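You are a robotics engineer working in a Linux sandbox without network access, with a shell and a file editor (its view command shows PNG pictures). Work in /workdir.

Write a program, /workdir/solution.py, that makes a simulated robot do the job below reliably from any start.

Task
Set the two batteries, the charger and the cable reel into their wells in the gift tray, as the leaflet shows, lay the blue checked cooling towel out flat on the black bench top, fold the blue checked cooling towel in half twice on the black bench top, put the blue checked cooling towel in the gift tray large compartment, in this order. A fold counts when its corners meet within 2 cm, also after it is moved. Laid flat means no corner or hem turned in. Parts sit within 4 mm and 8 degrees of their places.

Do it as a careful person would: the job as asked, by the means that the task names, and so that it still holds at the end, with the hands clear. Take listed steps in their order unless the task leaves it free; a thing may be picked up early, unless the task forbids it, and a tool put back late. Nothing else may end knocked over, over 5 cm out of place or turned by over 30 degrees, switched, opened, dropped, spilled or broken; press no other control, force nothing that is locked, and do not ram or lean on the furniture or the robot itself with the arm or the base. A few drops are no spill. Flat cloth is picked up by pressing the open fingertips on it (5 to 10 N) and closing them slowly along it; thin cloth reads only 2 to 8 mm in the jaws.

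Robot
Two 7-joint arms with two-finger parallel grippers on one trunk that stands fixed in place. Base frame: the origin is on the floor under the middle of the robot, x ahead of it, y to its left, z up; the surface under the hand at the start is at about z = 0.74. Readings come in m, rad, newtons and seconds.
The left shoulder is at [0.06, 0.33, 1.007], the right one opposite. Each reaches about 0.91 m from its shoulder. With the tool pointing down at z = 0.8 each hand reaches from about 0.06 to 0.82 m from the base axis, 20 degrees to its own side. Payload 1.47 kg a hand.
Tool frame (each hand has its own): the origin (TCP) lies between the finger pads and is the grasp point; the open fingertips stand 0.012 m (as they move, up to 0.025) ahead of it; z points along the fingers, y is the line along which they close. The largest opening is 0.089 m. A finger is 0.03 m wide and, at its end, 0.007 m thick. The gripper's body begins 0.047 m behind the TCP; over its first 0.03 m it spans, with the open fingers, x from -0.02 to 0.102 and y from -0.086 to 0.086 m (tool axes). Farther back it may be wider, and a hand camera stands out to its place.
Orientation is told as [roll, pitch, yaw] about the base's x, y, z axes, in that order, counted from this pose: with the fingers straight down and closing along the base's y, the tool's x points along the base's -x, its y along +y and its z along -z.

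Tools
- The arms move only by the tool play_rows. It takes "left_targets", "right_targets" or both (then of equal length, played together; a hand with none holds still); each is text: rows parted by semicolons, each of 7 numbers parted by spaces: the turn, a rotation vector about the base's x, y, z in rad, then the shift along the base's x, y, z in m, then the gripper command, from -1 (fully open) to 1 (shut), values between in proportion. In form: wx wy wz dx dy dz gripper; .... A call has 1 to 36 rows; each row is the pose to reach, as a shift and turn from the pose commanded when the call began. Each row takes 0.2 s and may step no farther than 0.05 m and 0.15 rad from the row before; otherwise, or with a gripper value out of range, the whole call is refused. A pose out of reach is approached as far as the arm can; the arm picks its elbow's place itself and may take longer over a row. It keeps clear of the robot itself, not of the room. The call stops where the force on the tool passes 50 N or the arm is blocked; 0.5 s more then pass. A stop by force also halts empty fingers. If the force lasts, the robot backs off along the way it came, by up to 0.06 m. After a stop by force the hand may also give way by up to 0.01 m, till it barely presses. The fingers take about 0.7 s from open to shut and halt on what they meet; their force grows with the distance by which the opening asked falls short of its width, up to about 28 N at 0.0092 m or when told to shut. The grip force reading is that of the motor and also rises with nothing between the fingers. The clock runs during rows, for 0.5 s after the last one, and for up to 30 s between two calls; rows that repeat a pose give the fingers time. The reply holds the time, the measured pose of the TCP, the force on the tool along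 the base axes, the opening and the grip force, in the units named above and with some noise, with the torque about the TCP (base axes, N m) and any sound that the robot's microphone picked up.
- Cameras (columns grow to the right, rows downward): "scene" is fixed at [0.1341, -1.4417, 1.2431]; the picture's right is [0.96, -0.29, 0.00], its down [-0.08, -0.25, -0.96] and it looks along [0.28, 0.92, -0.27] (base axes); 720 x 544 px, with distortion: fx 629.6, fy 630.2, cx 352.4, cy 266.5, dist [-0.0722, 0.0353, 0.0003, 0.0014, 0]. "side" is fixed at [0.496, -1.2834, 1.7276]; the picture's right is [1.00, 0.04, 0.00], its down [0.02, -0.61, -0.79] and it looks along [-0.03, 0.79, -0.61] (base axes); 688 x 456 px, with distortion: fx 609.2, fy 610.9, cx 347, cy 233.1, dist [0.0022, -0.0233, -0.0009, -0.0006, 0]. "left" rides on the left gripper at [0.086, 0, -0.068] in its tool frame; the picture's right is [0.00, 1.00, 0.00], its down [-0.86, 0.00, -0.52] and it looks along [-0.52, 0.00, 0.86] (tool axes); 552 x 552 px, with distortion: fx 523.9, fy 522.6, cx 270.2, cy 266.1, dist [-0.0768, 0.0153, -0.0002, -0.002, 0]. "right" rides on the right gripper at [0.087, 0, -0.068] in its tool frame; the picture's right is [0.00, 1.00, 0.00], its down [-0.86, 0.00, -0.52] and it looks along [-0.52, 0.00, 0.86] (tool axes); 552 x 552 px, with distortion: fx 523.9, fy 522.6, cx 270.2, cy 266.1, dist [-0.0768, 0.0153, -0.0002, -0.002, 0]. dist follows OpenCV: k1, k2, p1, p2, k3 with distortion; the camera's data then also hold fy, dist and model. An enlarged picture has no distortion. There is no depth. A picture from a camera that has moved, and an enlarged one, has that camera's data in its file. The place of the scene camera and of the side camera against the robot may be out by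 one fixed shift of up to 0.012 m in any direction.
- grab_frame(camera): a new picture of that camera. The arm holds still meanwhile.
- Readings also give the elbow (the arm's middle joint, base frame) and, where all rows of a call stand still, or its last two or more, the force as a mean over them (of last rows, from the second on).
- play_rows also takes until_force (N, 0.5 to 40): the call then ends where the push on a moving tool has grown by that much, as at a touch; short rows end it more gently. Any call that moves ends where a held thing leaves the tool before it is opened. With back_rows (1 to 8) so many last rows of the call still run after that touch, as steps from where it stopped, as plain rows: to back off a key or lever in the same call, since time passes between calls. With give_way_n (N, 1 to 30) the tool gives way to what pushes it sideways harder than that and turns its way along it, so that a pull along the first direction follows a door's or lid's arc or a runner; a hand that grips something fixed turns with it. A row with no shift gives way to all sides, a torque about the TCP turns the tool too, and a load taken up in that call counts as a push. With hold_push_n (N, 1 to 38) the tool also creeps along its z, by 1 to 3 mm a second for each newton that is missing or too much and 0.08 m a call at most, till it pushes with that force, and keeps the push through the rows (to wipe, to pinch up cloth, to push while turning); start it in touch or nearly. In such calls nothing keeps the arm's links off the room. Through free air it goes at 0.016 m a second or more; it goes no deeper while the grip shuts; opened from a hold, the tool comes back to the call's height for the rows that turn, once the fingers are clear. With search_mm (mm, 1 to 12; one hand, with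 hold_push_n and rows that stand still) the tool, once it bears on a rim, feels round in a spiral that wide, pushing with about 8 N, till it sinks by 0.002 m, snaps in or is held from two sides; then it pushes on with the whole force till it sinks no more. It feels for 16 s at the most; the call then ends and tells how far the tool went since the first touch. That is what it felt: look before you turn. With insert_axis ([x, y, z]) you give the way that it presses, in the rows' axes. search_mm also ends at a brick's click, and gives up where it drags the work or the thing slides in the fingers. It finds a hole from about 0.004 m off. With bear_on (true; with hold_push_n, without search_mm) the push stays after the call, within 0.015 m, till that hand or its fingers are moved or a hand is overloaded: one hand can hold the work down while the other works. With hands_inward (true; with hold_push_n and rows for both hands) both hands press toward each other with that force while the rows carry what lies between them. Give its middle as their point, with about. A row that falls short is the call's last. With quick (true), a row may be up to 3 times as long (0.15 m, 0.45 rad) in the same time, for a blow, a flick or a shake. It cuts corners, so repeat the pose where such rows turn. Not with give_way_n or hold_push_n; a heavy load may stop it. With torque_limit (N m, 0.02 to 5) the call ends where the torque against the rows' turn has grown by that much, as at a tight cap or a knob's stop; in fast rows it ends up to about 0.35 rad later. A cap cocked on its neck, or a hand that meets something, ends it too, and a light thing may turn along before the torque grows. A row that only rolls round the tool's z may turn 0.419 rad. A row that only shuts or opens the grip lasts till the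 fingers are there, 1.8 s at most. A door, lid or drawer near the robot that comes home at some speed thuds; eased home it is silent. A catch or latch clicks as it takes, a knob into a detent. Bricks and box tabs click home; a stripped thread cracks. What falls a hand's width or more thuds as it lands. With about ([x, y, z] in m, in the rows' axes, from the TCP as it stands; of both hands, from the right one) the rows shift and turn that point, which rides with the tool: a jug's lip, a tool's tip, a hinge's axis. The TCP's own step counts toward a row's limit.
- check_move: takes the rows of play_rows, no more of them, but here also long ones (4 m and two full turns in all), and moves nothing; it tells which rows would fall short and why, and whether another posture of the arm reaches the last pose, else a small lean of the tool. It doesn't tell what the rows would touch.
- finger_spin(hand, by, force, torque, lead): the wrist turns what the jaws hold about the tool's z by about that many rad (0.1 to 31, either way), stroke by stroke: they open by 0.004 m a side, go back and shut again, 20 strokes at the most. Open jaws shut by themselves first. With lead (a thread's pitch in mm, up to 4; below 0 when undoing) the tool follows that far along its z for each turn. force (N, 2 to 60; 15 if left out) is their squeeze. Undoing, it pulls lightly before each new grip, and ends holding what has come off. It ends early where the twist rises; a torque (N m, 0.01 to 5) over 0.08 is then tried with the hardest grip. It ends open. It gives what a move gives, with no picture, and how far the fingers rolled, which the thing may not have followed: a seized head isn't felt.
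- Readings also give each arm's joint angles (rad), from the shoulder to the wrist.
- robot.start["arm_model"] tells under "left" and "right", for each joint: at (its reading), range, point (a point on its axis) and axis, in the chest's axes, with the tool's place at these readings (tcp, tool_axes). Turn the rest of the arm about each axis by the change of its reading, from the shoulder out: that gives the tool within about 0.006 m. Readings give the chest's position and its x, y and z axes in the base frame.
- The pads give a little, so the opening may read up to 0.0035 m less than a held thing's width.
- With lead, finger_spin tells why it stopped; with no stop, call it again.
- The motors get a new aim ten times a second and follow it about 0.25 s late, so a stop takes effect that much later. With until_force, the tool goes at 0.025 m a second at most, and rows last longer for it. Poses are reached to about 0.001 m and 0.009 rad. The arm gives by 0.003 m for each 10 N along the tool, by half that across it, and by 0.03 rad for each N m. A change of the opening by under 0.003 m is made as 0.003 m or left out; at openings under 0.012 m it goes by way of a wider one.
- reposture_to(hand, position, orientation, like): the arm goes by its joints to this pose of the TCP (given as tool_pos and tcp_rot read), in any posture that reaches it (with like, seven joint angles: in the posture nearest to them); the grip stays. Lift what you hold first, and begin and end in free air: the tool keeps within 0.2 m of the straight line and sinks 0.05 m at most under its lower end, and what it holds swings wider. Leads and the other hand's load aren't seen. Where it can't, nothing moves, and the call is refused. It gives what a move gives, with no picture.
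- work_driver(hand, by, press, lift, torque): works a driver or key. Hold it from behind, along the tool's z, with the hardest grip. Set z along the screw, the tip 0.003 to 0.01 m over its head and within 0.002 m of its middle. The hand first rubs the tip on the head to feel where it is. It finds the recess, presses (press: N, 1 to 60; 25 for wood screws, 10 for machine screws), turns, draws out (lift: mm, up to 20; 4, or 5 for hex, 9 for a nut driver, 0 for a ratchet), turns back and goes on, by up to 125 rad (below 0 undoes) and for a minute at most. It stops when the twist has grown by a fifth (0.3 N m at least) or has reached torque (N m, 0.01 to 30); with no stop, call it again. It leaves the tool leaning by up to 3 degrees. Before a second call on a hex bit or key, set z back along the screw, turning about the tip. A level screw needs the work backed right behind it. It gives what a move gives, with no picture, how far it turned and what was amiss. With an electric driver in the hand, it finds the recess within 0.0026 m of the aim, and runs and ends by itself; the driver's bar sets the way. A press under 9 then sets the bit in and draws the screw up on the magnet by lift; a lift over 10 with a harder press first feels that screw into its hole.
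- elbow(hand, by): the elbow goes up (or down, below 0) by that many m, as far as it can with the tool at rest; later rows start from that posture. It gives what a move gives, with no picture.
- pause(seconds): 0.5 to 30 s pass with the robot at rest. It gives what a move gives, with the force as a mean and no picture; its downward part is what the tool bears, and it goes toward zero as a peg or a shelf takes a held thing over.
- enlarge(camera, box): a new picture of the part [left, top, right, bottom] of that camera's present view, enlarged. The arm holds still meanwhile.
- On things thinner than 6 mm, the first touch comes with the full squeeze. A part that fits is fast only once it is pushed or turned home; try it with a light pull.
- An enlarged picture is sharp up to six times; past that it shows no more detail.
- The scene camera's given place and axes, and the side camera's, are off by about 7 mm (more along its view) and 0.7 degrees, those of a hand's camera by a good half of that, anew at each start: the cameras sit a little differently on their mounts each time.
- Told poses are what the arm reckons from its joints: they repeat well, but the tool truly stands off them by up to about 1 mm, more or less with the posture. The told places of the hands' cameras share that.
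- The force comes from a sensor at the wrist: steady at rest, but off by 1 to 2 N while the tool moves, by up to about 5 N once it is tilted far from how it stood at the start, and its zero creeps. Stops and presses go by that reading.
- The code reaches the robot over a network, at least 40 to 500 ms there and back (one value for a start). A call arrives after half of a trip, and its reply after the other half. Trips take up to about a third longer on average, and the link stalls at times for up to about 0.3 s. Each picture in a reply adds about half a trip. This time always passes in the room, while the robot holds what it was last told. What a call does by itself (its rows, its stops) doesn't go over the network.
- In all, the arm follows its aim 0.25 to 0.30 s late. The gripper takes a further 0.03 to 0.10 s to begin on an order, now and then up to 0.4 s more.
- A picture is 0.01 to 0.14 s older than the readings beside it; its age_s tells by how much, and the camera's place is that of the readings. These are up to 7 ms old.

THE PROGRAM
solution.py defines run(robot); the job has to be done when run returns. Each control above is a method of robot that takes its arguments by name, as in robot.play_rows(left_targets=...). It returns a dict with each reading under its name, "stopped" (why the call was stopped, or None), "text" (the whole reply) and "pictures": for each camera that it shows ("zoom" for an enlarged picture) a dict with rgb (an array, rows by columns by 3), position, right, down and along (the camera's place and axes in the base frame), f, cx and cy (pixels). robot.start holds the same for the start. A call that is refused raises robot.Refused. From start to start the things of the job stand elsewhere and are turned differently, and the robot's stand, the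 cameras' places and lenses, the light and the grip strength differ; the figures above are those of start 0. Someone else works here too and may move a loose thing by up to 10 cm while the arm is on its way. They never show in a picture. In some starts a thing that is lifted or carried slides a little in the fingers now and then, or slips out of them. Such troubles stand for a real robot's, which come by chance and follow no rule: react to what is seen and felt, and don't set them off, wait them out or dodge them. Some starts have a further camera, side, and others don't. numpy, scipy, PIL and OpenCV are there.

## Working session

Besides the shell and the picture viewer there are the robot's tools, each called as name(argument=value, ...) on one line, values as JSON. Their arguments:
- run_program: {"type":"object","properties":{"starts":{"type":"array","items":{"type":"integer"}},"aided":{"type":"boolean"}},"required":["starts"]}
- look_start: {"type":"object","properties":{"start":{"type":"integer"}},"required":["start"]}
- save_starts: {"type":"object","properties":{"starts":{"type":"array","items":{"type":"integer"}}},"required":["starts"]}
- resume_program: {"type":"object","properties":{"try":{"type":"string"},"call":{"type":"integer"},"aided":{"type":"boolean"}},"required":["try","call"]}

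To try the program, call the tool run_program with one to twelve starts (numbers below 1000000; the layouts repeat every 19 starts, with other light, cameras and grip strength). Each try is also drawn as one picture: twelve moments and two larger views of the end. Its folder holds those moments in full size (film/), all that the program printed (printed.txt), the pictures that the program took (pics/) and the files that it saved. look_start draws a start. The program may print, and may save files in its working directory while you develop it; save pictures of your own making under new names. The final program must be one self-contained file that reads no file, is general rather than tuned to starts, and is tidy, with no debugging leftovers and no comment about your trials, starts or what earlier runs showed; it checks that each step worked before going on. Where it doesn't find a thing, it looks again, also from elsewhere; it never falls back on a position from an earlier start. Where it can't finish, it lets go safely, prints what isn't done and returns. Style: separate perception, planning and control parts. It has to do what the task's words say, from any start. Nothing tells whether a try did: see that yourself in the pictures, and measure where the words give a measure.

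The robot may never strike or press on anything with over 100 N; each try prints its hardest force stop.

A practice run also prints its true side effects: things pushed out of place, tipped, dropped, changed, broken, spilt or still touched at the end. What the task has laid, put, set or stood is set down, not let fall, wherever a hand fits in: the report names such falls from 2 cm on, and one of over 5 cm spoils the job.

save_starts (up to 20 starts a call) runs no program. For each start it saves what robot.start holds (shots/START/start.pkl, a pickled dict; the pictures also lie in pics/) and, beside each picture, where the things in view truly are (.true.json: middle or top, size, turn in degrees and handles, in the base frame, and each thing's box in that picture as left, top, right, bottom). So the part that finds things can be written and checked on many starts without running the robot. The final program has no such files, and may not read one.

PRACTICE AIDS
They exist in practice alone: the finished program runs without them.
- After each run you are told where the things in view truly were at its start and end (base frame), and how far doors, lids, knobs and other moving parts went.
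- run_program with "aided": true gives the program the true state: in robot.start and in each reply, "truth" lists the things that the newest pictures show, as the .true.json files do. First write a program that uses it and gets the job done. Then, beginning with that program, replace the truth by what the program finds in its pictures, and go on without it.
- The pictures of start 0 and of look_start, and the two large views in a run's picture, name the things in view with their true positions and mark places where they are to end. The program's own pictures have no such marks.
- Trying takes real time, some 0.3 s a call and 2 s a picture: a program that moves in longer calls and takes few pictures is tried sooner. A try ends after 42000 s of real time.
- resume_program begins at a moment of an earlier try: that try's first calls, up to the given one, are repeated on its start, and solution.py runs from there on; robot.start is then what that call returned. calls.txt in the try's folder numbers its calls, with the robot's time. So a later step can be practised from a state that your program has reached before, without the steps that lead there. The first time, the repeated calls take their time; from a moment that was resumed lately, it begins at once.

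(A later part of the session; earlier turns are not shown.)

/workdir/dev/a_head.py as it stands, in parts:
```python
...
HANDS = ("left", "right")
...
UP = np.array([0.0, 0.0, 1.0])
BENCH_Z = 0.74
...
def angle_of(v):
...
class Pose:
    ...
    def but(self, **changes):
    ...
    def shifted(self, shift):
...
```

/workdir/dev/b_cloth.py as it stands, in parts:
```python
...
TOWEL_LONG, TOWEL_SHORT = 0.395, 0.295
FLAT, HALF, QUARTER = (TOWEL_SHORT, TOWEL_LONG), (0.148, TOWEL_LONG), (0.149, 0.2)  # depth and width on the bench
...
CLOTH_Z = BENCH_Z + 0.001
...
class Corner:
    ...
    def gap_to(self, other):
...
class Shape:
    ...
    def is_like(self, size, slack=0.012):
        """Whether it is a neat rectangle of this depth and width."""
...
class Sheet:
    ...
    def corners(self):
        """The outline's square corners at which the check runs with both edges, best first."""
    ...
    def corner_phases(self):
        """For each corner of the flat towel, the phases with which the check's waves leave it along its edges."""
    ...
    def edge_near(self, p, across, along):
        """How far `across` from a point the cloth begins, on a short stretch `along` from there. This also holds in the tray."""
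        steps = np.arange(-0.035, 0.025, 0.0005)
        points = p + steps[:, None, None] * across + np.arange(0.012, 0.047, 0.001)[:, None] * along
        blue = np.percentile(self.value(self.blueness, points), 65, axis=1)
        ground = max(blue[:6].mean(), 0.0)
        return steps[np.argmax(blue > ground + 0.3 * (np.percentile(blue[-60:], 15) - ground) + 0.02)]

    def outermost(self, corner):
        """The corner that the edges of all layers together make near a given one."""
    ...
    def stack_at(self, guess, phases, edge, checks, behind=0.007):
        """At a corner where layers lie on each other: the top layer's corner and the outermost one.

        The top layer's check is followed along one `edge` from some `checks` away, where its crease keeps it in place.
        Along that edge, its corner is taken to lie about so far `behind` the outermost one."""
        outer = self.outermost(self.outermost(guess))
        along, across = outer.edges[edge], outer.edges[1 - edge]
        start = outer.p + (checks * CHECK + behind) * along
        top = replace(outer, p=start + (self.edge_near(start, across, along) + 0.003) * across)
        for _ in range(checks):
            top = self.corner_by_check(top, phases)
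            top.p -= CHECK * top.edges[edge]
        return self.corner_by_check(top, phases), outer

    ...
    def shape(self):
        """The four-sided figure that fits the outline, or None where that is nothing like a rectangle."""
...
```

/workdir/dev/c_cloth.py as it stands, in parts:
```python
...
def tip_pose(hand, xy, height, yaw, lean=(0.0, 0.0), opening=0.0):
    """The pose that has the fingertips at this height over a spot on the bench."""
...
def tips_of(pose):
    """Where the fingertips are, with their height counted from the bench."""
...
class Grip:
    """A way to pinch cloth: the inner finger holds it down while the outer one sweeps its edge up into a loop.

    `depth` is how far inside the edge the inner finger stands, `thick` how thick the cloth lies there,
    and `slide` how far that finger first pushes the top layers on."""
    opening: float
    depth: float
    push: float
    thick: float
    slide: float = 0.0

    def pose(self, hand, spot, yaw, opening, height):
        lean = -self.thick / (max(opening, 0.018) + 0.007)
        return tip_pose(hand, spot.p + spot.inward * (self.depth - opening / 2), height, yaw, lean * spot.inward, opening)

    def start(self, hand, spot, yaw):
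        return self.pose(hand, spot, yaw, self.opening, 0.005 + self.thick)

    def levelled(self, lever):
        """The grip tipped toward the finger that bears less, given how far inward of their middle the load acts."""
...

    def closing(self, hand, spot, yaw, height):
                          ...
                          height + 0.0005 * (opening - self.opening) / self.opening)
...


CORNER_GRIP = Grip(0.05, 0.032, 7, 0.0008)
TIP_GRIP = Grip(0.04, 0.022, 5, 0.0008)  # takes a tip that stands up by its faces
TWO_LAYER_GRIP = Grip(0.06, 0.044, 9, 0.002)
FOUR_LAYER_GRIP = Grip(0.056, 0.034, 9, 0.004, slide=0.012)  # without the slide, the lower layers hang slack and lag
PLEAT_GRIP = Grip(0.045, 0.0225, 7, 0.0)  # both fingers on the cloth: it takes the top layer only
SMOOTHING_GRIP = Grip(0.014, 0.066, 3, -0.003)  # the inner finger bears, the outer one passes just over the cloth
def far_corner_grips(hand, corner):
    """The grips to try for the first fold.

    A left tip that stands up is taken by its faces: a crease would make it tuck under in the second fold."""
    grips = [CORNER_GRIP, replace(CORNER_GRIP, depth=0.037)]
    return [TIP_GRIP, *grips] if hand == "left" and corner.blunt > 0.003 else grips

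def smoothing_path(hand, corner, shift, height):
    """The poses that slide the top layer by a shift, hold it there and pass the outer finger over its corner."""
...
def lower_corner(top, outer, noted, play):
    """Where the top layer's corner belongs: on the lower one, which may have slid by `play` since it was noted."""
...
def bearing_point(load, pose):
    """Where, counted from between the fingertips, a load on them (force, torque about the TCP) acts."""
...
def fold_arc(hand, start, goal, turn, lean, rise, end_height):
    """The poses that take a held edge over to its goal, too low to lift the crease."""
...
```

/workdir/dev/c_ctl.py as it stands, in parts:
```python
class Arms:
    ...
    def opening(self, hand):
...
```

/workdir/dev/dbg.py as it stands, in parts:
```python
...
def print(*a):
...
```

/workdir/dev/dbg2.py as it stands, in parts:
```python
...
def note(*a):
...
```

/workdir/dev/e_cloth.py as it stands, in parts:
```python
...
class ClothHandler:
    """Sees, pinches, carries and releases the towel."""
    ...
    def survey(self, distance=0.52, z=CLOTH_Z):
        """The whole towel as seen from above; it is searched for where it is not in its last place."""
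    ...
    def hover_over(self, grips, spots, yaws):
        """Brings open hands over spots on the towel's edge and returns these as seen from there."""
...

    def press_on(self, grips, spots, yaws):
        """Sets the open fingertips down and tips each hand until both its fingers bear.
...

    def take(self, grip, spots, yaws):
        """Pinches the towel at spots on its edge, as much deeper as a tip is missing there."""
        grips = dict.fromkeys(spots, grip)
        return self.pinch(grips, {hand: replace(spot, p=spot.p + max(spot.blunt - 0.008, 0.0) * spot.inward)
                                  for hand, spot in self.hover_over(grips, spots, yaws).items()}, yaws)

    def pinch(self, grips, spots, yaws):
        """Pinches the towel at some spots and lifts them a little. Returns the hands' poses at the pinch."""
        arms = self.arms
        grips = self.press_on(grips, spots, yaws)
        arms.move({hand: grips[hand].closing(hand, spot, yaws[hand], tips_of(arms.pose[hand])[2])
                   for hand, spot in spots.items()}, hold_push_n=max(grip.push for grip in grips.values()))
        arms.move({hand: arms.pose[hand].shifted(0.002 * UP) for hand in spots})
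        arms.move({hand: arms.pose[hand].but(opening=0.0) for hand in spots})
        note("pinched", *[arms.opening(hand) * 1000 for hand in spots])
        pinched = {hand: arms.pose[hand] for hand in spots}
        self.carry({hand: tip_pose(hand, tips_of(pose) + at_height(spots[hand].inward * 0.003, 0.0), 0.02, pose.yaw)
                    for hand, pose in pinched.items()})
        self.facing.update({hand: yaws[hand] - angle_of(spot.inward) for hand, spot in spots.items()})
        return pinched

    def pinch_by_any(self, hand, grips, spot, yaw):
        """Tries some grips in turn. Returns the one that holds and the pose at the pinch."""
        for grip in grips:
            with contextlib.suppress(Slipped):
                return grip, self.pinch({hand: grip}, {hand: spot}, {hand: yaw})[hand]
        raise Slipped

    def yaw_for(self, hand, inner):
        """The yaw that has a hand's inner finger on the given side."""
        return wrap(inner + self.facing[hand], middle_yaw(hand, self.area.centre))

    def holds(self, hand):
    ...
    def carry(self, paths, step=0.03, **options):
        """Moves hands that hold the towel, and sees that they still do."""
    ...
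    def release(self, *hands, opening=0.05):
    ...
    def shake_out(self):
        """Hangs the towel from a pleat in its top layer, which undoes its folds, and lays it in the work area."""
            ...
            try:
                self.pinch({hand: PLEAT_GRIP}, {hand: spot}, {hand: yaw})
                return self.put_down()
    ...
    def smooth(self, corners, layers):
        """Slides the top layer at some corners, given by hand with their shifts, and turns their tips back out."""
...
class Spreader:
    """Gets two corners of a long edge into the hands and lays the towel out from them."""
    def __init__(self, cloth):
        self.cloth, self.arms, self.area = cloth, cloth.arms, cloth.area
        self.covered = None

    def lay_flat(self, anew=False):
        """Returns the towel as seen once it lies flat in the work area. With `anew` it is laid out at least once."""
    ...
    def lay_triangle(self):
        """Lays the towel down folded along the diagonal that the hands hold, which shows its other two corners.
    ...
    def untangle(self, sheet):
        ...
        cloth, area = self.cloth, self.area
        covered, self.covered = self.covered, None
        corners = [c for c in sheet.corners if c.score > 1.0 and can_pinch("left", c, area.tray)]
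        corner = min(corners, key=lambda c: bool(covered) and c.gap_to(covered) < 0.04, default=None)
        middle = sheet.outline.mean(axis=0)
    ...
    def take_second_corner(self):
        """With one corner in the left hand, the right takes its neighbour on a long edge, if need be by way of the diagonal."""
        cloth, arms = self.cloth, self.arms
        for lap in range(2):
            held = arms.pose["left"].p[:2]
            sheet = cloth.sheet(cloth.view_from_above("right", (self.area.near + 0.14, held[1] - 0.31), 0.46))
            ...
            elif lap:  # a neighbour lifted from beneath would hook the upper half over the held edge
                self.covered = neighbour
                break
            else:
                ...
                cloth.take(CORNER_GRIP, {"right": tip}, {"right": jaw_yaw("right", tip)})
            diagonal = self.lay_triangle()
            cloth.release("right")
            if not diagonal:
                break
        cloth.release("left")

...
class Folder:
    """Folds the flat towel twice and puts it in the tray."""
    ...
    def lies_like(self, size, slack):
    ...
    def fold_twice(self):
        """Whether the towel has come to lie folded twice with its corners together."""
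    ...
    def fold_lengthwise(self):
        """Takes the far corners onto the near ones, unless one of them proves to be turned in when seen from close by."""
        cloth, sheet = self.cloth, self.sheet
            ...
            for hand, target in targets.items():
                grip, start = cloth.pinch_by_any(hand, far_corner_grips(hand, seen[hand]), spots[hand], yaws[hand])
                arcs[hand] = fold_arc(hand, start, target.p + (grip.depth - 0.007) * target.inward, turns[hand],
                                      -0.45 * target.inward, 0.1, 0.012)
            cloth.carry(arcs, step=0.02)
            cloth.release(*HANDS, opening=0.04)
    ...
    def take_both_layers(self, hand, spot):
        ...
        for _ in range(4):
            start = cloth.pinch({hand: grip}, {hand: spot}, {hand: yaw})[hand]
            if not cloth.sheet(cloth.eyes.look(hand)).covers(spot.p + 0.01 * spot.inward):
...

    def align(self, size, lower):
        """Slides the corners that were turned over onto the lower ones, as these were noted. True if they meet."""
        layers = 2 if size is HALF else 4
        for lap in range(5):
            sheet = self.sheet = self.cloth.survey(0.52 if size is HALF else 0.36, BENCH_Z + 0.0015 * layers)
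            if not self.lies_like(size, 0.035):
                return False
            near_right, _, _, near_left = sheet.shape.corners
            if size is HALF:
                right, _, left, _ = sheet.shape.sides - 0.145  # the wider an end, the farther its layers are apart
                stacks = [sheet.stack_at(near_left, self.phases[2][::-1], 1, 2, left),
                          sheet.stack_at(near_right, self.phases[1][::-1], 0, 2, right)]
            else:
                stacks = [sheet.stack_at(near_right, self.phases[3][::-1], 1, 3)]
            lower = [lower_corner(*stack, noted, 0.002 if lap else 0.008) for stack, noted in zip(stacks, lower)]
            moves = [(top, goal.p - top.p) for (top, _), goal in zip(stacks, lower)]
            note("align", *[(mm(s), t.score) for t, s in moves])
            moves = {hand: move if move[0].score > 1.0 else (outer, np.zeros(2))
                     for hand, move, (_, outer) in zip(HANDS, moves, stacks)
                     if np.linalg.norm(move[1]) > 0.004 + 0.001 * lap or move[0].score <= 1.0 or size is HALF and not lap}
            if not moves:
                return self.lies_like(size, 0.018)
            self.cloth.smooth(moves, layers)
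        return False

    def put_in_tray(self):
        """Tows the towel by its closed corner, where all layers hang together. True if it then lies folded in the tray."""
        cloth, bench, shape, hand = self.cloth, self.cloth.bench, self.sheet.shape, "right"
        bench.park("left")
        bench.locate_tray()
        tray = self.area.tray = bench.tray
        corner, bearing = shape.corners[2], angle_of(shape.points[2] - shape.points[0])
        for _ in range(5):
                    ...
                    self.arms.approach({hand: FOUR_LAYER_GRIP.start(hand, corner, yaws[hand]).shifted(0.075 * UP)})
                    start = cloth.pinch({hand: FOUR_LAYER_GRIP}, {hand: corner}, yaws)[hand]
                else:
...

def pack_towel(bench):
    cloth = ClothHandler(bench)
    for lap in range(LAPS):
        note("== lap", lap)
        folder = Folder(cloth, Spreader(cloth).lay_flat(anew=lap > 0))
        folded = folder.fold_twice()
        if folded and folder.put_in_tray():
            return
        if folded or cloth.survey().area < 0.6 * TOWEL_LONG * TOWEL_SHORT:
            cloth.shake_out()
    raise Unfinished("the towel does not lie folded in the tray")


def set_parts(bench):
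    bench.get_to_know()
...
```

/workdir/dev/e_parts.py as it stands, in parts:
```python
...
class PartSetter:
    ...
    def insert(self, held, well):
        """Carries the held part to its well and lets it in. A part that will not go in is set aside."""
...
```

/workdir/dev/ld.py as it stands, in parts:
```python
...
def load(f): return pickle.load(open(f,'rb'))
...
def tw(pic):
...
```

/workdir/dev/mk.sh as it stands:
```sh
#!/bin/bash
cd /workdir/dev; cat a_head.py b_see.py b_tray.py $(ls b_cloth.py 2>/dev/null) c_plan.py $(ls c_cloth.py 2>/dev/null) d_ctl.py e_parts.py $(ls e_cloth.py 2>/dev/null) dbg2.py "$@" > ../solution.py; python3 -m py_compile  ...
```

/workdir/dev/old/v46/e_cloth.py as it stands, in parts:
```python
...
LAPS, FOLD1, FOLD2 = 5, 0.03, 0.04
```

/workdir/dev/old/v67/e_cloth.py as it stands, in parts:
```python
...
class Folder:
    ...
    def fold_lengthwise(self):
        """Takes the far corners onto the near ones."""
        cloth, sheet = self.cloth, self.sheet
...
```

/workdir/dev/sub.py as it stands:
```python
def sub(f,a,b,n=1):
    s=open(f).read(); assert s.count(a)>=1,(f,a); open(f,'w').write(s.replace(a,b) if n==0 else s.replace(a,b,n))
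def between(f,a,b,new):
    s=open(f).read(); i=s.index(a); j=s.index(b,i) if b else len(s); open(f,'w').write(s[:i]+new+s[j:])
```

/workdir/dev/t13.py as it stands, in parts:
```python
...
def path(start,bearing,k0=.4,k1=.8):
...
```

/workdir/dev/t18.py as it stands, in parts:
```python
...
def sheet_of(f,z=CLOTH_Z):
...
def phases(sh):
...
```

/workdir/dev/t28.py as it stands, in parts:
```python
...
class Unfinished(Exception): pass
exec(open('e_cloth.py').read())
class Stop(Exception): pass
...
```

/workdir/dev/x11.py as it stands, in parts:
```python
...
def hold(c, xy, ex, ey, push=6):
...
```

```bash
cd /workdir/dev; cat > t33.py <<'EOF'
"""QUARTER stage: measured vs truth (x,y mm), relative to true NR"""
from t18 import sheet_of
from env import *
import re
mm = lambda v: (np.asarray(v) * 1000).round().astype(int)
for d in sorted(sum((glob.glob('/workdir/runs/%s/'%g) for g in sys.argv[1:]),[])):
    L=open(d+'log.txt').read().split('\n'); last=None; on=False; ph=None
    for l in L:
        m=re.match(r'survey (\d+)',l)
        if l.startswith('== fold_length'):
            if last is None: continue
            sh,p=sheet_of(glob.glob(d+'snap_%03d_*.pkl'%last)[0],CLOTH_Z)
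            if not sh.shape or not sh.shape.is_like(FLAT,.016): ph=None; continue
            ph=sh.corner_phases(); C=np.array(tw(p)['own_corners']); o=np.argsort(C[:,0]); n=sorted(o[:2],key=lambda k:C[k,1]); f=sorted(o[2:],key=lambda k:C[k,1]); order=[n[0],f[0],f[1],n[1]]
            continue
        if l.startswith('== fold_across') and ph is not None:
            s,p=sheet_of(glob.glob(d+'snap_%03d_*.pkl'%last)[0],BENCH_Z+.003); noted=s.outermost(s.shape.corners[0]); on=True; k=0
        if l.startswith(('== tow','== lap')): on=False
        if not m: continue
        last=int(m[1])
        if not on: continue
        k+=1
        if k==1: continue
        s,p=sheet_of(glob.glob(d+'snap_%03d_*.pkl'%last)[0],BENCH_Z+.006)
        if not s.shape or not s.shape.is_like(QUARTER,.03): continue
        C=np.array(tw(p)['own_corners'])[order]; R=np.array([*C[0,:2],.741])
        top,outer=s.stack_at(s.shape.corners[0],ph[3][::-1],1,3)
        f=lambda v:'%3d%4d'%tuple(mm(v[:2]))
        print(d.split('/')[-2][:3],d.split('start')[-1][:-1],last,'FR',f(C[1]-R),'FL',f(C[2]-R),'NL',f(C[3]-R),'z%2d'%mm(C[3,2]-.741),'| noted',f(noted.p-R[:2]),'top-NL',f(top.p-C[3,:2]),'outer-min',f(outer.p-C[:,:2].min(0)),'show',f(outer.p-top.p),'sides',mm(s.shape.sides),'%.2f'%top.score)
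EOF
python3 t33.py '094_*' '092_*' '074_*'
```

```text
074 27 54 FR  -7   5 FL  -7   5 NL  -9  10 z 8 | noted  -3  -4 top-NL   0   0 outer-min  -2   1 show  -1  -9 sides [147 198 147 196] 1.43
074 27 55 FR  -7   5 FL  -6   4 NL  -4   5 z11 | noted  -3  -4 top-NL   0  -1 outer-min  -3   1 show  -6  -4 sides [148 198 148 194] 1.42
074 28 59 FR   4  -1 FL   2   4 NL   4   9 z16 | noted  -2  -4 top-NL  -2  -4 outer-min  -1  -2 show  -2  -8 sides [147 199 148 195] 1.45
074 28 60 FR   4  -2 FL   2   1 NL   4   4 z16 | noted  -2  -4 top-NL  -2  -5 outer-min  -1  -2 show  -3  -3 sides [146 197 149 193] 1.45
074 29 63 FR   0   5 FL  13   1 NL   5  16 z20 | noted  -4  -4 top-NL  -4  -8 outer-min  -4  -1 show  -5  -9 sides [149 200 148 196] 1.43
074 29 64 FR   0   5 FL  12   1 NL   2  13 z20 | noted  -4  -4 top-NL  -3  -9 outer-min  -4  -1 show  -2  -5 sides [147 199 148 195] 1.44
074 30 84 FR  -2   6 FL  -5   4 NL  -9  10 z21 | noted  -3  -5 top-NL  -4 -10 outer-min  -4  -2 show   0  -2 sides [157 200 148 196] 1.43
074 30 85 FR  -3   6 FL   4   2 NL   3   8 z24 | noted  -4  -5 top-NL  -4 -10 outer-min  -1  -3 show  -2  -1 sides [146 198 146 196] 1.43
092 31 70 FR  -2  -2 FL   1   8 NL -12  12 z 9 | noted  -5  -8 top-NL  -1  -2 outer-min  -2  -3 show  -1 -15 sides [155 200 146 198] 1.38
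092 31 71 FR  -2  -2 FL   1   5 NL   0   0 z10 | noted  -4  -8 top-NL  -1  -2 outer-min  -3  -3 show  -4  -3 sides [145 199 145 195] 1.40
092 32 66 FR   1  10 FL   2 -15 NL   3 -10 z 6 | noted  -3  -4 top-NL  -5  -1 outer-min  -3  -1 show  -2  -5 sides [147 203 144 204] 1.43
092 36 95 FR  -2   4 FL  -6   1 NL  -6  21 z 6 | noted  -4  -4 top-NL   1 -33 outer-min  -1  -4 show  -2   8 sides [152 189 152 205] 0.94
092 36 96 FR  -2   4 FL  -5   1 NL  -4  22 z 8 | noted  -4  -4 top-NL  -3  -2 outer-min  -3  -2 show   0 -23 sides [151 190 152 204] 1.38
092 36 97 FR  -2   4 FL  -6   0 NL   1   1 z 6 | noted  -4  -4 top-NL  -3  -1 outer-min  -2  -4 show  -6  -4 sides [151 197 152 197] 1.42
094 50 59 FR   3   1 FL  20  -4 NL  -3   4 z11 | noted  -4  -3 top-NL  -1  -1 outer-min   0  -4 show   1 -10 sides [150 195 145 201] 1.43
094 50 60 FR   3   0 FL  22 -10 NL   1  -7 z13 | noted  -4  -4 top-NL  -1  -2 outer-min  -1  -4 show   0  -5 sides [148 194 145 203] 1.42
094 51 57 FR   1   8 FL   5   1 NL   3   9 z 9 | noted  -1  -2 top-NL  -1  -1 outer-min  -1   0 show  -2  -8 sides [146 197 146 196] 1.39
094 51 58 FR   1   7 FL   5   1 NL   4   4 z 9 | noted  -1  -2 top-NL   0   0 outer-min   0   0 show  -4  -3 sides [146 197 147 194] 1.41
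094 54 66 FR  -2   4 FL  -6   8 NL -12  20 z 4 | noted  -5  -1 top-NL  -3   0 outer-min  -3   0 show   0 -20 sides [159 195 145 201] 1.44
094 54 67 FR  -2   4 FL  -5   5 NL  -7   9 z 8 | noted  -5  -1 top-NL   1  -1 outer-min  -1   0 show  -2  -9 sides [151 194 145 196] 1.43
094 54 68 FR  -2   4 FL  -4   3 NL  -3   4 z 8 | noted  -5  -1 top-NL  -1   0 outer-min  -3  -1 show  -3  -5 sides [150 196 146 194] 1.41
094 55 76 FR  -4   6 FL  -1   1 NL  -7  11 z12 | noted  -7  -4 top-NL  -5   1 outer-min  -4  -2 show   1 -14 sides [151 196 149 201] 1.42
094 55 77 FR  -2   3 FL   2  -4 NL   0  -3 z15 | noted  -7  -4 top-NL  -4   0 outer-min  -3  -2 show  -1  -4 sides [148 197 149 203] 1.44
094 56 78 FR  -1   6 FL   4  -1 NL  -2   7 z13 | noted  -6  -5 top-NL -10  -2 outer-min  -6  -3 show   4  -9 sides [152 194 145 198] 1.12
094 56 79 FR  -1   6 FL   5  -1 NL  10  -1 z16 | noted  -6  -5 top-NL  -9  -5 outer-min  -4  -4 show  -7   1 sides [146 194 146 197] 1.17
094 56 80 FR  -3   5 FL   5  -1 NL  -1   2 z10 | noted  -6  -5 top-NL  -4  -3 outer-min  -2  -4 show  -1  -3 sides [149 194 147 199] 1.35
094 57 78 FR -18   2 FL -11   4 NL -10   7 z10 | noted -18  -5 top-NL  -3  -2 outer-min  -2  -1 show  -7  -7 sides [148 198 149 196] 1.45
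094 57 79 FR -18   1 FL -13   4 NL -16   5 z11 | noted -18  -5 top-NL  -3  -2 outer-min  -2   0 show  -2  -3 sides [148 200 149 193] 1.43
094 58 59 FR  -5   3 FL   1   3 NL  -4   7 z 7 | noted  -7  -1 top-NL  -2   0 outer-min  -3   0 show  -2  -7 sides [147 198 147 194] 1.43
094 58 60 FR  -5   3 FL   1   2 NL  -5   3 z 7 | noted  -7  -1 top-NL  -1   0 outer-min  -3   0 show  -2  -3 sides [148 198 146 193] 1.42
094 60 49 FR  -5   4 FL  -8   6 NL  -5  13 z 6 | noted -10  -3 top-NL  -2  -1 outer-min  -4   0 show  -4 -12 sides [149 199 150 197] 1.42
094 60 50 FR  -5   4 FL  -8   5 NL  -8   5 z 9 | noted -10  -3 top-NL  -1  -1 outer-min  -4   0 show  -3  -3 sides [150 200 150 190] 1.42
094 61 70 FR  -5   9 FL   0  -5 NL  -2   2 z11 | noted  -7  -8 top-NL  -3  -3 outer-min  -1  -4 show  -1  -8 sides [146 202 146 203] 1.44
094 61 71 FR  -5   9 FL   0  -5 NL  -2   0 z12 | noted  -7  -8 top-NL  -2  -2 outer-min   0  -4 show  -1  -7 sides [146 202 146 201] 1.45
094 61 72 FR  -5   9 FL   0  -5 NL  -2  -1 z13 | noted  -7  -8 top-NL  -1  -2 outer-min   0  -3 show  -2  -5 sides [146 201 147 200] 1.45
```

```bash
cd /workdir/dev; mkdir -p old/v94 && cp *.py old/v94/ ; cat > /tmp/p.py <<'EOF'
from sub import *
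E='e_cloth.py'
between(E,'    def take(self, grip, spots, yaws):','    def yaw_for(','''    def take(self, grip, spots, yaws):
        """Pinches the towel at spots on its edge, as much deeper as a tip is missing there. Returns the poses at the pinch."""
        poses = {}
        for hand, spot in self.hover_over(dict.fromkeys(spots, grip), spots, yaws).items():
            spot = replace(spot, p=spot.p + max(spot.blunt - 0.008, 0.0) * spot.inward)
            _, poses[hand] = self.pinch_by_any(hand, [grip, grip.deeper()], spot, yaws[hand])
        return poses

    def pinch(self, hand, grip, spot, yaw):
        """Pinches the towel and lifts it a little. Returns the hand's pose at the pinch."""
        arms = self.arms
        grip = self.press_on(hand, grip, spot, yaw)
        arms.move({hand: grip.closing(hand, spot, yaw, tips_of(arms.pose[hand])[2])}, hold_push_n=grip.push)
        arms.move({hand: arms.pose[hand].shifted(0.002 * UP)})
        arms.move({hand: arms.pose[hand].but(opening=0.0)})
        note("pinched", arms.opening(hand) * 1000)
        pinched = arms.pose[hand]
        if arms.opening(hand) < grip.least:
            arms.move({hand: grip.start(hand, spot, yaw)}, jaw=0.012)
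            raise Slipped
        self.carry({hand: tip_pose(hand, tips_of(pinched)[:2] + 0.003 * spot.inward, 0.02, pinched.yaw)})
        self.facing[hand] = yaw - angle_of(spot.inward)
        return pinched

    def pinch_by_any(self, hand, grips, spot, yaw):
        """Tries some grips in turn. Returns the one that holds and the pose at the pinch."""
        for grip in grips:
            with contextlib.suppress(Slipped):
                return grip, self.pinch(hand, grip, spot, yaw)
        raise Slipped

''')
between(E,'    def press_on(self','    def take(self','''    def press_on(self, hand, grip, spot, yaw):
        """Sets the open fingertips down and tips the hand until both fingers bear. Returns the grip as it then is."""
        arms, start = self.arms, grip.start(hand, spot, yaw)
        arms.move({hand: start.shifted(0.02 * UP)}, step=0.02, settle=2)
        unloaded = arms.load(hand)
        arms.move({hand: start}, step=0.01)
        for _ in range(7):
            arms.move({hand: grip.pose(hand, spot, yaw, grip.opening, tips_of(arms.pose[hand])[2])}, settle=3, hold_push_n=grip.push)
            lever = bearing_point(arms.load(hand) - unloaded, arms.pose[hand]) @ spot.inward
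            note("  touch", grip.thick * 1000, tips_of(arms.pose[hand])[2] * 1000, (arms.load(hand) - unloaded)[2], lever * 1000)
            if -0.05 < lever < 0.012:
                break
            grip = grip.levelled(lever)
        return grip

''')
sub(E,'self.pinch({hand: PLEAT_GRIP}, {hand: spot}, {hand: yaw})','self.pinch(hand, PLEAT_GRIP, spot, yaw)')
sub(E,'cloth.pinch({hand: grip}, {hand: spot}, {hand: yaw})[hand]','cloth.pinch(hand, grip, spot, yaw)')
sub(E,'cloth.pinch({hand: FOUR_LAYER_GRIP}, {hand: corner}, yaws)[hand]','cloth.pinch(hand, FOUR_LAYER_GRIP, corner, yaws[hand])')
# shunned corners
sub(E,'        self.covered = None\n','        self.shunned = []\n')
sub(E,'covered, self.covered = self.covered, None','shunned, self.shunned = self.shunned, []')
sub(E,'key=lambda c: bool(covered) and c.gap_to(covered) < 0.04','key=lambda c: any(np.linalg.norm(c.p - p) < 0.07 for p in shunned)')
sub(E,'''                self.covered = neighbour
''','''                self.shunned = diagonal + ([neighbour.p] if neighbour else [])
''')
sub(E,'''            diagonal = self.lay_triangle()
            cloth.release("right")
            if not diagonal:
                break
''','''            long_enough = self.lay_triangle()
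            diagonal = [tips_of(arms.pose[hand])[:2] for hand in HANDS]
            cloth.release("right")
            if not long_enough:
                break
''')
sub(E,'''        cloth, arms = self.cloth, self.arms
        for lap in range(2):
            held''','''        cloth, arms, diagonal = self.cloth, self.arms, []
        for lap in range(2):
            held''')
# fold 1
sub(E,'''                grip, start = cloth.pinch_by_any(hand, far_corner_grips(hand, seen[hand]), spots[hand], yaws[hand])
                arcs[hand] = fold_arc(hand, start, target.p + (grip.depth - 0.007) * target.inward, turns[hand],
                                      -0.45 * target.inward, 0.1, 0.012)
''','''                spot = replace(spots[hand], p=seen[hand].p)
                grip, start = cloth.pinch_by_any(hand, far_corner_grips(hand, seen[hand]), spot, yaws[hand])
                goal = mirrored(spot.p + (grip.depth - 0.005) * spot.inward, spots[hand], target)
                arcs[hand] = fold_arc(hand, start, goal, turns[hand], -0.45 * target.inward, 0.1, 0.012)
''')
sub(E,'"""Takes the far corners onto the near ones, unless one of them proves to be turned in when seen from close by."""','"""Takes the far corners onto the near ones."""')
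between(E,'    def align(self, size, lower):','    def put_in_tray(','''    def align(self, size, lower):
        """Slides the corners that were turned over onto the lower ones, as these were noted. True if they meet.

        After the first fold the top layer is kept a little short, so that the lower one can be seen."""
        layers, distance, play, short = (2, 0.52, 0.008, 0.004) if size is HALF else (4, 0.36, 0.0, 0.002)
        for lap in range(5):
            self.sheet = self.cloth.survey(distance, BENCH_Z + 0.0015 * layers)
            if not self.lies_like(size, 0.035):
                return False
            stacks = self.open_corners(size)
            lower = [lower_corner(*stack, noted, play) for stack, noted in zip(stacks, lower)]
            moves = [(top, goal.p + (short, 0.0) - top.p) for (top, _), goal in zip(stacks, lower)]
            note("align", *[(mm(s), t.score, "show", mm(o.edges @ (o.p - t.p))) for (t, s), (_, o) in zip(moves, stacks)])
            moves = {hand: move if move[0].score > 1.0 else (outer, np.zeros(2))
                     for hand, move, (_, outer) in zip(HANDS, moves, stacks)
                     if np.linalg.norm(move[1]) > 0.004 + 0.001 * lap or move[0].score <= 1.0 or size is HALF and not lap}
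            if not moves:
                return self.lies_like(size, 0.014) and all(top.gap_to(outer) < 0.014 for top, outer in stacks)
            self.cloth.smooth(moves, layers)
        return False

    def open_corners(self, size):
        """The top and the outermost corner wherever the folded towel's own corners lie on each other, left first."""
        sheet = self.sheet
        near_right, _, _, near_left = sheet.shape.corners
        if size is QUARTER:
            return [sheet.stack_at(near_right, self.phases[3][::-1], 1, 3)]
        right, _, left, _ = sheet.shape.sides - 0.145  # the wider an end, the farther its layers are apart
        return [sheet.stack_at(near_left, self.phases[2][::-1], 1, 2, left),
                sheet.stack_at(near_right, self.phases[1][::-1], 0, 2, right)]

''')
between(E,'def pack_towel(bench):','def set_parts(','''def pack_towel(bench):
    cloth, towed = ClothHandler(bench), False
    for lap in range(LAPS):
        note("== lap", lap)
        if towed or lap and cloth.survey().area < 0.6 * TOWEL_LONG * TOWEL_SHORT:
            cloth.shake_out()
        folder = Folder(cloth, Spreader(cloth).lay_flat(anew=lap > 0))
        towed = folder.fold_twice()
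        if towed and folder.put_in_tray():
            return
    raise Unfinished("the towel does not lie folded in the tray")


''')
C='c_cloth.py'
sub(C,'''    and `slide` how far that finger first pushes the top layers on."""''','''    `slide` how far that finger first pushes the top layers on, and `least` the thinnest catch that will hold."""''')
sub(C,'''    slide: float = 0.0
''','''    slide: float = 0.0
    least: float = 0.0015

    def deeper(self):
        return replace(self, depth=self.depth + 0.006, least=0.001)
''')
sub(C,'TIP_GRIP = Grip(0.04, 0.022, 5, 0.0008)','TIP_GRIP = Grip(0.04, 0.021, 5, 0.0008, least=0.001)')
sub(C,'PLEAT_GRIP = Grip(0.045, 0.0225, 7, 0.0)','PLEAT_GRIP = Grip(0.045, 0.0225, 7, 0.0, least=0.001)')
sub(C,'grips = [CORNER_GRIP, replace(CORNER_GRIP, depth=0.037)]','grips = [CORNER_GRIP, CORNER_GRIP.deeper()]')
sub(C,'def smoothing_path(','''def mirrored(p, corner, target):
    """Where a point of the cloth comes to lie when the corner next to it is folded onto another."""
    return target.p + (corner.edges @ (p - corner.p))[::-1] @ target.edges


def smoothing_path(''')
B='b_cloth.py'
sub(B,'''        return steps[np.argmax(blue > ground + 0.3 * (np.percentile(blue[-60:], 15) - ground) + 0.02)]''','''        blur = 5.0 * (self.cell - 0.0007)
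        return blur + steps[np.argmax(blue > ground + 0.3 * (np.percentile(blue[-60:], 15) - ground) + 0.02)]''')
sub(B,"self.edge_near(start, across, along) + 0.003)","self.edge_near(start, across, along) + 0.002)")
EOF
PYTHONPATH=. python3 /tmp/p.py; python3 - <<'EOF'
import sys; sys.path.insert(0,'/workdir/dev')
from t18 import sheet_of
import glob
for n in (74,79): print(sheet_of(glob.glob('/workdir/runs/094_start57/snap_%03d_*.pkl'%n)[0])[0].cell)
EOF
python3 t28.py; python3 t31.py '094_*' | cut -c1-130
```

```text
0.0010785621298081865
0.0007459661057068264
092s31 64 align (array([4, 0]), np.float64(1.4178433460253739), 'show', array([ 2, -1])) (array([9, 1]), np.float64(1.3025173481882202), 'show', array([5, 0]))
092s31 65 align (array([ 4, -2]), np.float64(1.4337310909214085), 'show', array([ 2, -1])) (array([35, -3]), np.float64(1.4061280272559578), 'show', array([ 4, -3]))
092s31 66 align (array([4, 0]), np.float64(1.421303798945543), 'show', array([1, 0])) (array([4, 3]), np.float64(1.4210298760638191), 'show', array([ 0, -2]))
092s31 69 align (array([ -7, -12]), np.float64(1.3568651231895688), 'show', array([ -9, -17]))
092s32 60 align (array([8, 0]), np.float64(1.4453848887829954), 'show', array([-3,  0])) (array([9, 6]), np.float64(1.4494870513354083), 'show', array([-2, -1]))
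092s32 61 align (array([4, 0]), np.float64(1.4623451982120095), 'show', array([ 0, -1])) (array([12,  0]), np.float64(1.432636531416031), 'show', array([-1, -1]))
092s32 66 align (array([11,  8]), np.float64(1.4255779937197084), 'show', array([-1, -5]))
092s36 90 align (array([-7,  6]), np.float64(1.4010446830531915), 'show', array([ -6, -11])) (array([9, 0]), np.float64(1.436227051733206), 'show', array([1, 0]))
092s36 91 align (array([0, 0]), np.float64(1.4169122486680266), 'show', array([ -2, -10])) (array([4, 0]), np.float64(1.4454788666535496), 'show', array([1, 0]))
074s27 48 align (array([4, 0]), np.float64(1.4753989489673243), 'show', array([ 1, -1])) (array([ 25, -14]), np.float64(0.7097185687233577), 'show', array([ 15, -14]))
074s27 49 align (array([ 4, -2]), np.float64(1.4665408756629992), 'show', array([-1,  0])) (array([30, -5]), np.float64(1.4399641648373307), 'show', array([ 5, -4]))
074s27 50 align (array([4, 0]), np.float64(1.4644066886521934), 'show', array([ 0, -1])) (array([4, 3]), np.float64(1.4200689616199909), 'show', array([3, 0]))
074s28 54 align (array([5, 4]), np.float64(1.4530367420187298), 'show', array([-4,  1])) (array([11,  6]), np.float64(1.4397413998402118), 'show', array([3, 0]))
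074s28 55 align (array([4, 0]), np.float64(1.4754450136986337), 'show', array([ 3, -1])) (array([5, 2]), np.float64(1.3650268643044141), 'show', array([-3,  0]))
[Grip(opening=0.05, depth=0.032, push=7, thick=0.0008, slide=0.0, least=0.0015), Grip(opening=0.05, depth=0.038, push=7, thick=0.0008, slide=0.0, least=0.001)]
094 50 52 show  -33   2 true  -31  -2 z  3  6 w 15 sc1.4 | show  -31  -7 true  -27  -5 z  5  2 w 19 sc1.5
094 50 53 show  -30   3 true  -31   1 z  2  0 w 18 sc1.5 | show   -2   0 true    1  -1 z  1 10 w -2 sc1.4
094 50 54 show  -12  -1 true  -13  -1 z  2  2 w  3 sc1.4 | show   -3  -3 true   -2  -2 z  2 10 w  2 sc1.5
094 50 55 show  -12  -1 true  -13  -1 z  2  2 w  3 sc1.4 | show   -3   1 true    0   1 z  1 10 w  2 sc1.5
094 51 52 show    0  -4 true    3  -7 z  0  0 w  1 sc1.5 | show   -3   1 true   -5  -4 z  0  5 w  1 sc1.4
094 51 53 show   -1   1 true    2  -2 z  0  1 w  3 sc1.5 | show    1  -1 true   -1  -5 z  0  5 w  0 sc1.4
094 53 66 show  -37  -8 true  -34   0 z 11  4 w 19 sc1.5 | show  -30   2 true  -69 -11 z  6 11 w 34 sc0.8
094 53 67 show    1  -2 true  -26   4 z 11  3 w 11 sc0.7 | show  -33   5 true  -72  -9 z  4 10 w 35 sc0.7
094 53 68 show   -2  -1 true  -27   4 z 11  3 w 12 sc0.7 | show  -30   4 true  -72  -9 z  4 10 w 35 sc0.7
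094 53 69 show    0  -3 true  -26   4 z 10  3 w 12 sc0.7 | show  -31   5 true  -72  -8 z  4 10 w 35 sc0.7
094 53 70 show   -1  -2 true  -27   4 z 11  3 w 11 sc0.7 | show  -31   4 true  -72  -8 z  4 10 w 35 sc0.7
094 53 71 show   -2  -1 true  -26   3 z 11  3 w 12 sc0.7 | show  -30   4 true  -71  -7 z  4 10 w 35 sc0.7
094 54 60 show    2  -2 true    3  -1 z  5  6 w  0 sc1.5 | show  -11  -3 true   -9  -7 z  0  9 w  7 sc1.4
094 54 61 show    2  -1 true   -2   3 z  2  2 w -1 sc1.4 | show   -6   2 true   -4   0 z  0  6 w  4 sc1.4
094 54 62 show    0   0 true   -2   3 z  2  2 w -1 sc1.4 | show   -1   0 true    3  -3 z  0  6 w  4 sc1.4
094 55 71 show   -2  -1 true    4   4 z  0  0 w  2 sc1.5 | show   -1  -2 true    7  -5 z  0  2 w  3 sc1.5
094 55 72 show   -1  -1 true    8   0 z  0  0 w  3 sc1.5 | show   -1   2 true    0   0 z  0  4 w  2 sc1.5
094 56 53 show   -3  -3 true   -3  -6 z  0  6 w  1 sc1.4 | show  -15  -6 true  -13  -6 z  8  2 w  8 sc1.5
094 56 54 show   -1  -1 true   -2  -2 z  0  5 w  1 sc1.4 | show   -4  -1 true   -5  -1 z  7  5 w  4 sc1.5
094 56 55 show   -2  -2 true   -2  -2 z  0  5 w  1 sc1.4 | show    1  -2 true    0  -4 z  6  6 w  4 sc1.5
094 56 73 show    1  -3 true    0  -6 z  6  8 w  3 sc1.4 | show   -1   0 true  -10 -10 z  0 10 w -1 sc1.4
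094 56 74 show   -1   2 true   -2  -1 z  4  7 w  2 sc1.5 | show   -1   0 true   -1  -4 z  0 11 w  1 sc1.5
094 57 73 show   -2   3 true   10   2 z  0  0 w  3 sc1.5 | show    2   0 true   19  -2 z  0  0 w  6 sc1.5
094 57 74 show   -1   2 true   15  -1 z  0  0 w  6 sc1.5 | show    2  -1 true   15   2 z  0  0 w  1 sc1.4
094 58 54 show   -1   1 true    9  -2 z  0  0 w  1 sc1.5 | show    1   0 true    9  -3 z  0 10 w  3 sc1.4
094 58 55 show   -1   1 true    0  -2 z  0  2 w  1 sc1.5 | show    2  -1 true    3  -3 z  0  9 w  2 sc1.4
094 60 44 show   -1   1 true    4  -1 z  0  1 w  3 sc1.5 | show    0  -3 true   12  -6 z  6  2 w  2 sc1.4
094 60 45 show    1   0 true    9  -3 z  0  0 w  3 sc1.5 | show    0   1 true    4  -1 z  2  2 w -1 sc1.5
094 61 45 show  -25   0 true  -24  -7 z  1  2 w 17 sc1.4 | show   -8  -5 true  -30  -4 z  0  2 w 18 sc0.9
094 61 46 show   -1  -9 true    0 -16 z  1  2 w  0 sc1.5 | show  -34  -4 true  -31  -2 z  0  2 w 23 sc1.5
094 61 47 show   -4   4 true   -4  -2 z  0  2 w  2 sc1.4 | show  -19   0 true  -17   5 z  0  2 w  3 sc1.5
094 61 48 show    2  -5 true    4 -10 z  0  1 w -1 sc1.5 | show    2  -4 true  -29   9 z  0  1 w 13 sc0.6
094 61 49 show    0  -5 true    4 -11 z  0  1 w -1 sc1.5 | show    3  -3 true  -29  11 z  0  0 w 13 sc0.8
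094 61 50 show    0  -3 true   -1  -9 z  1  2 w -1 sc1.5 | show  -29   1 true  -28  11 z  0  1 w 13 sc1.5
094 61 65 show    0   4 true    6  -4 z  0  4 w  2 sc1.4 | show    0  -1 true    4  -5 z  0  0 w  1 sc1.5
094 61 66 show    2   5 true    3  -5 z  0  5 w  2 sc1.4 | show   -1  -1 true    3  -3 z  0  0 w  1 sc1.5
```

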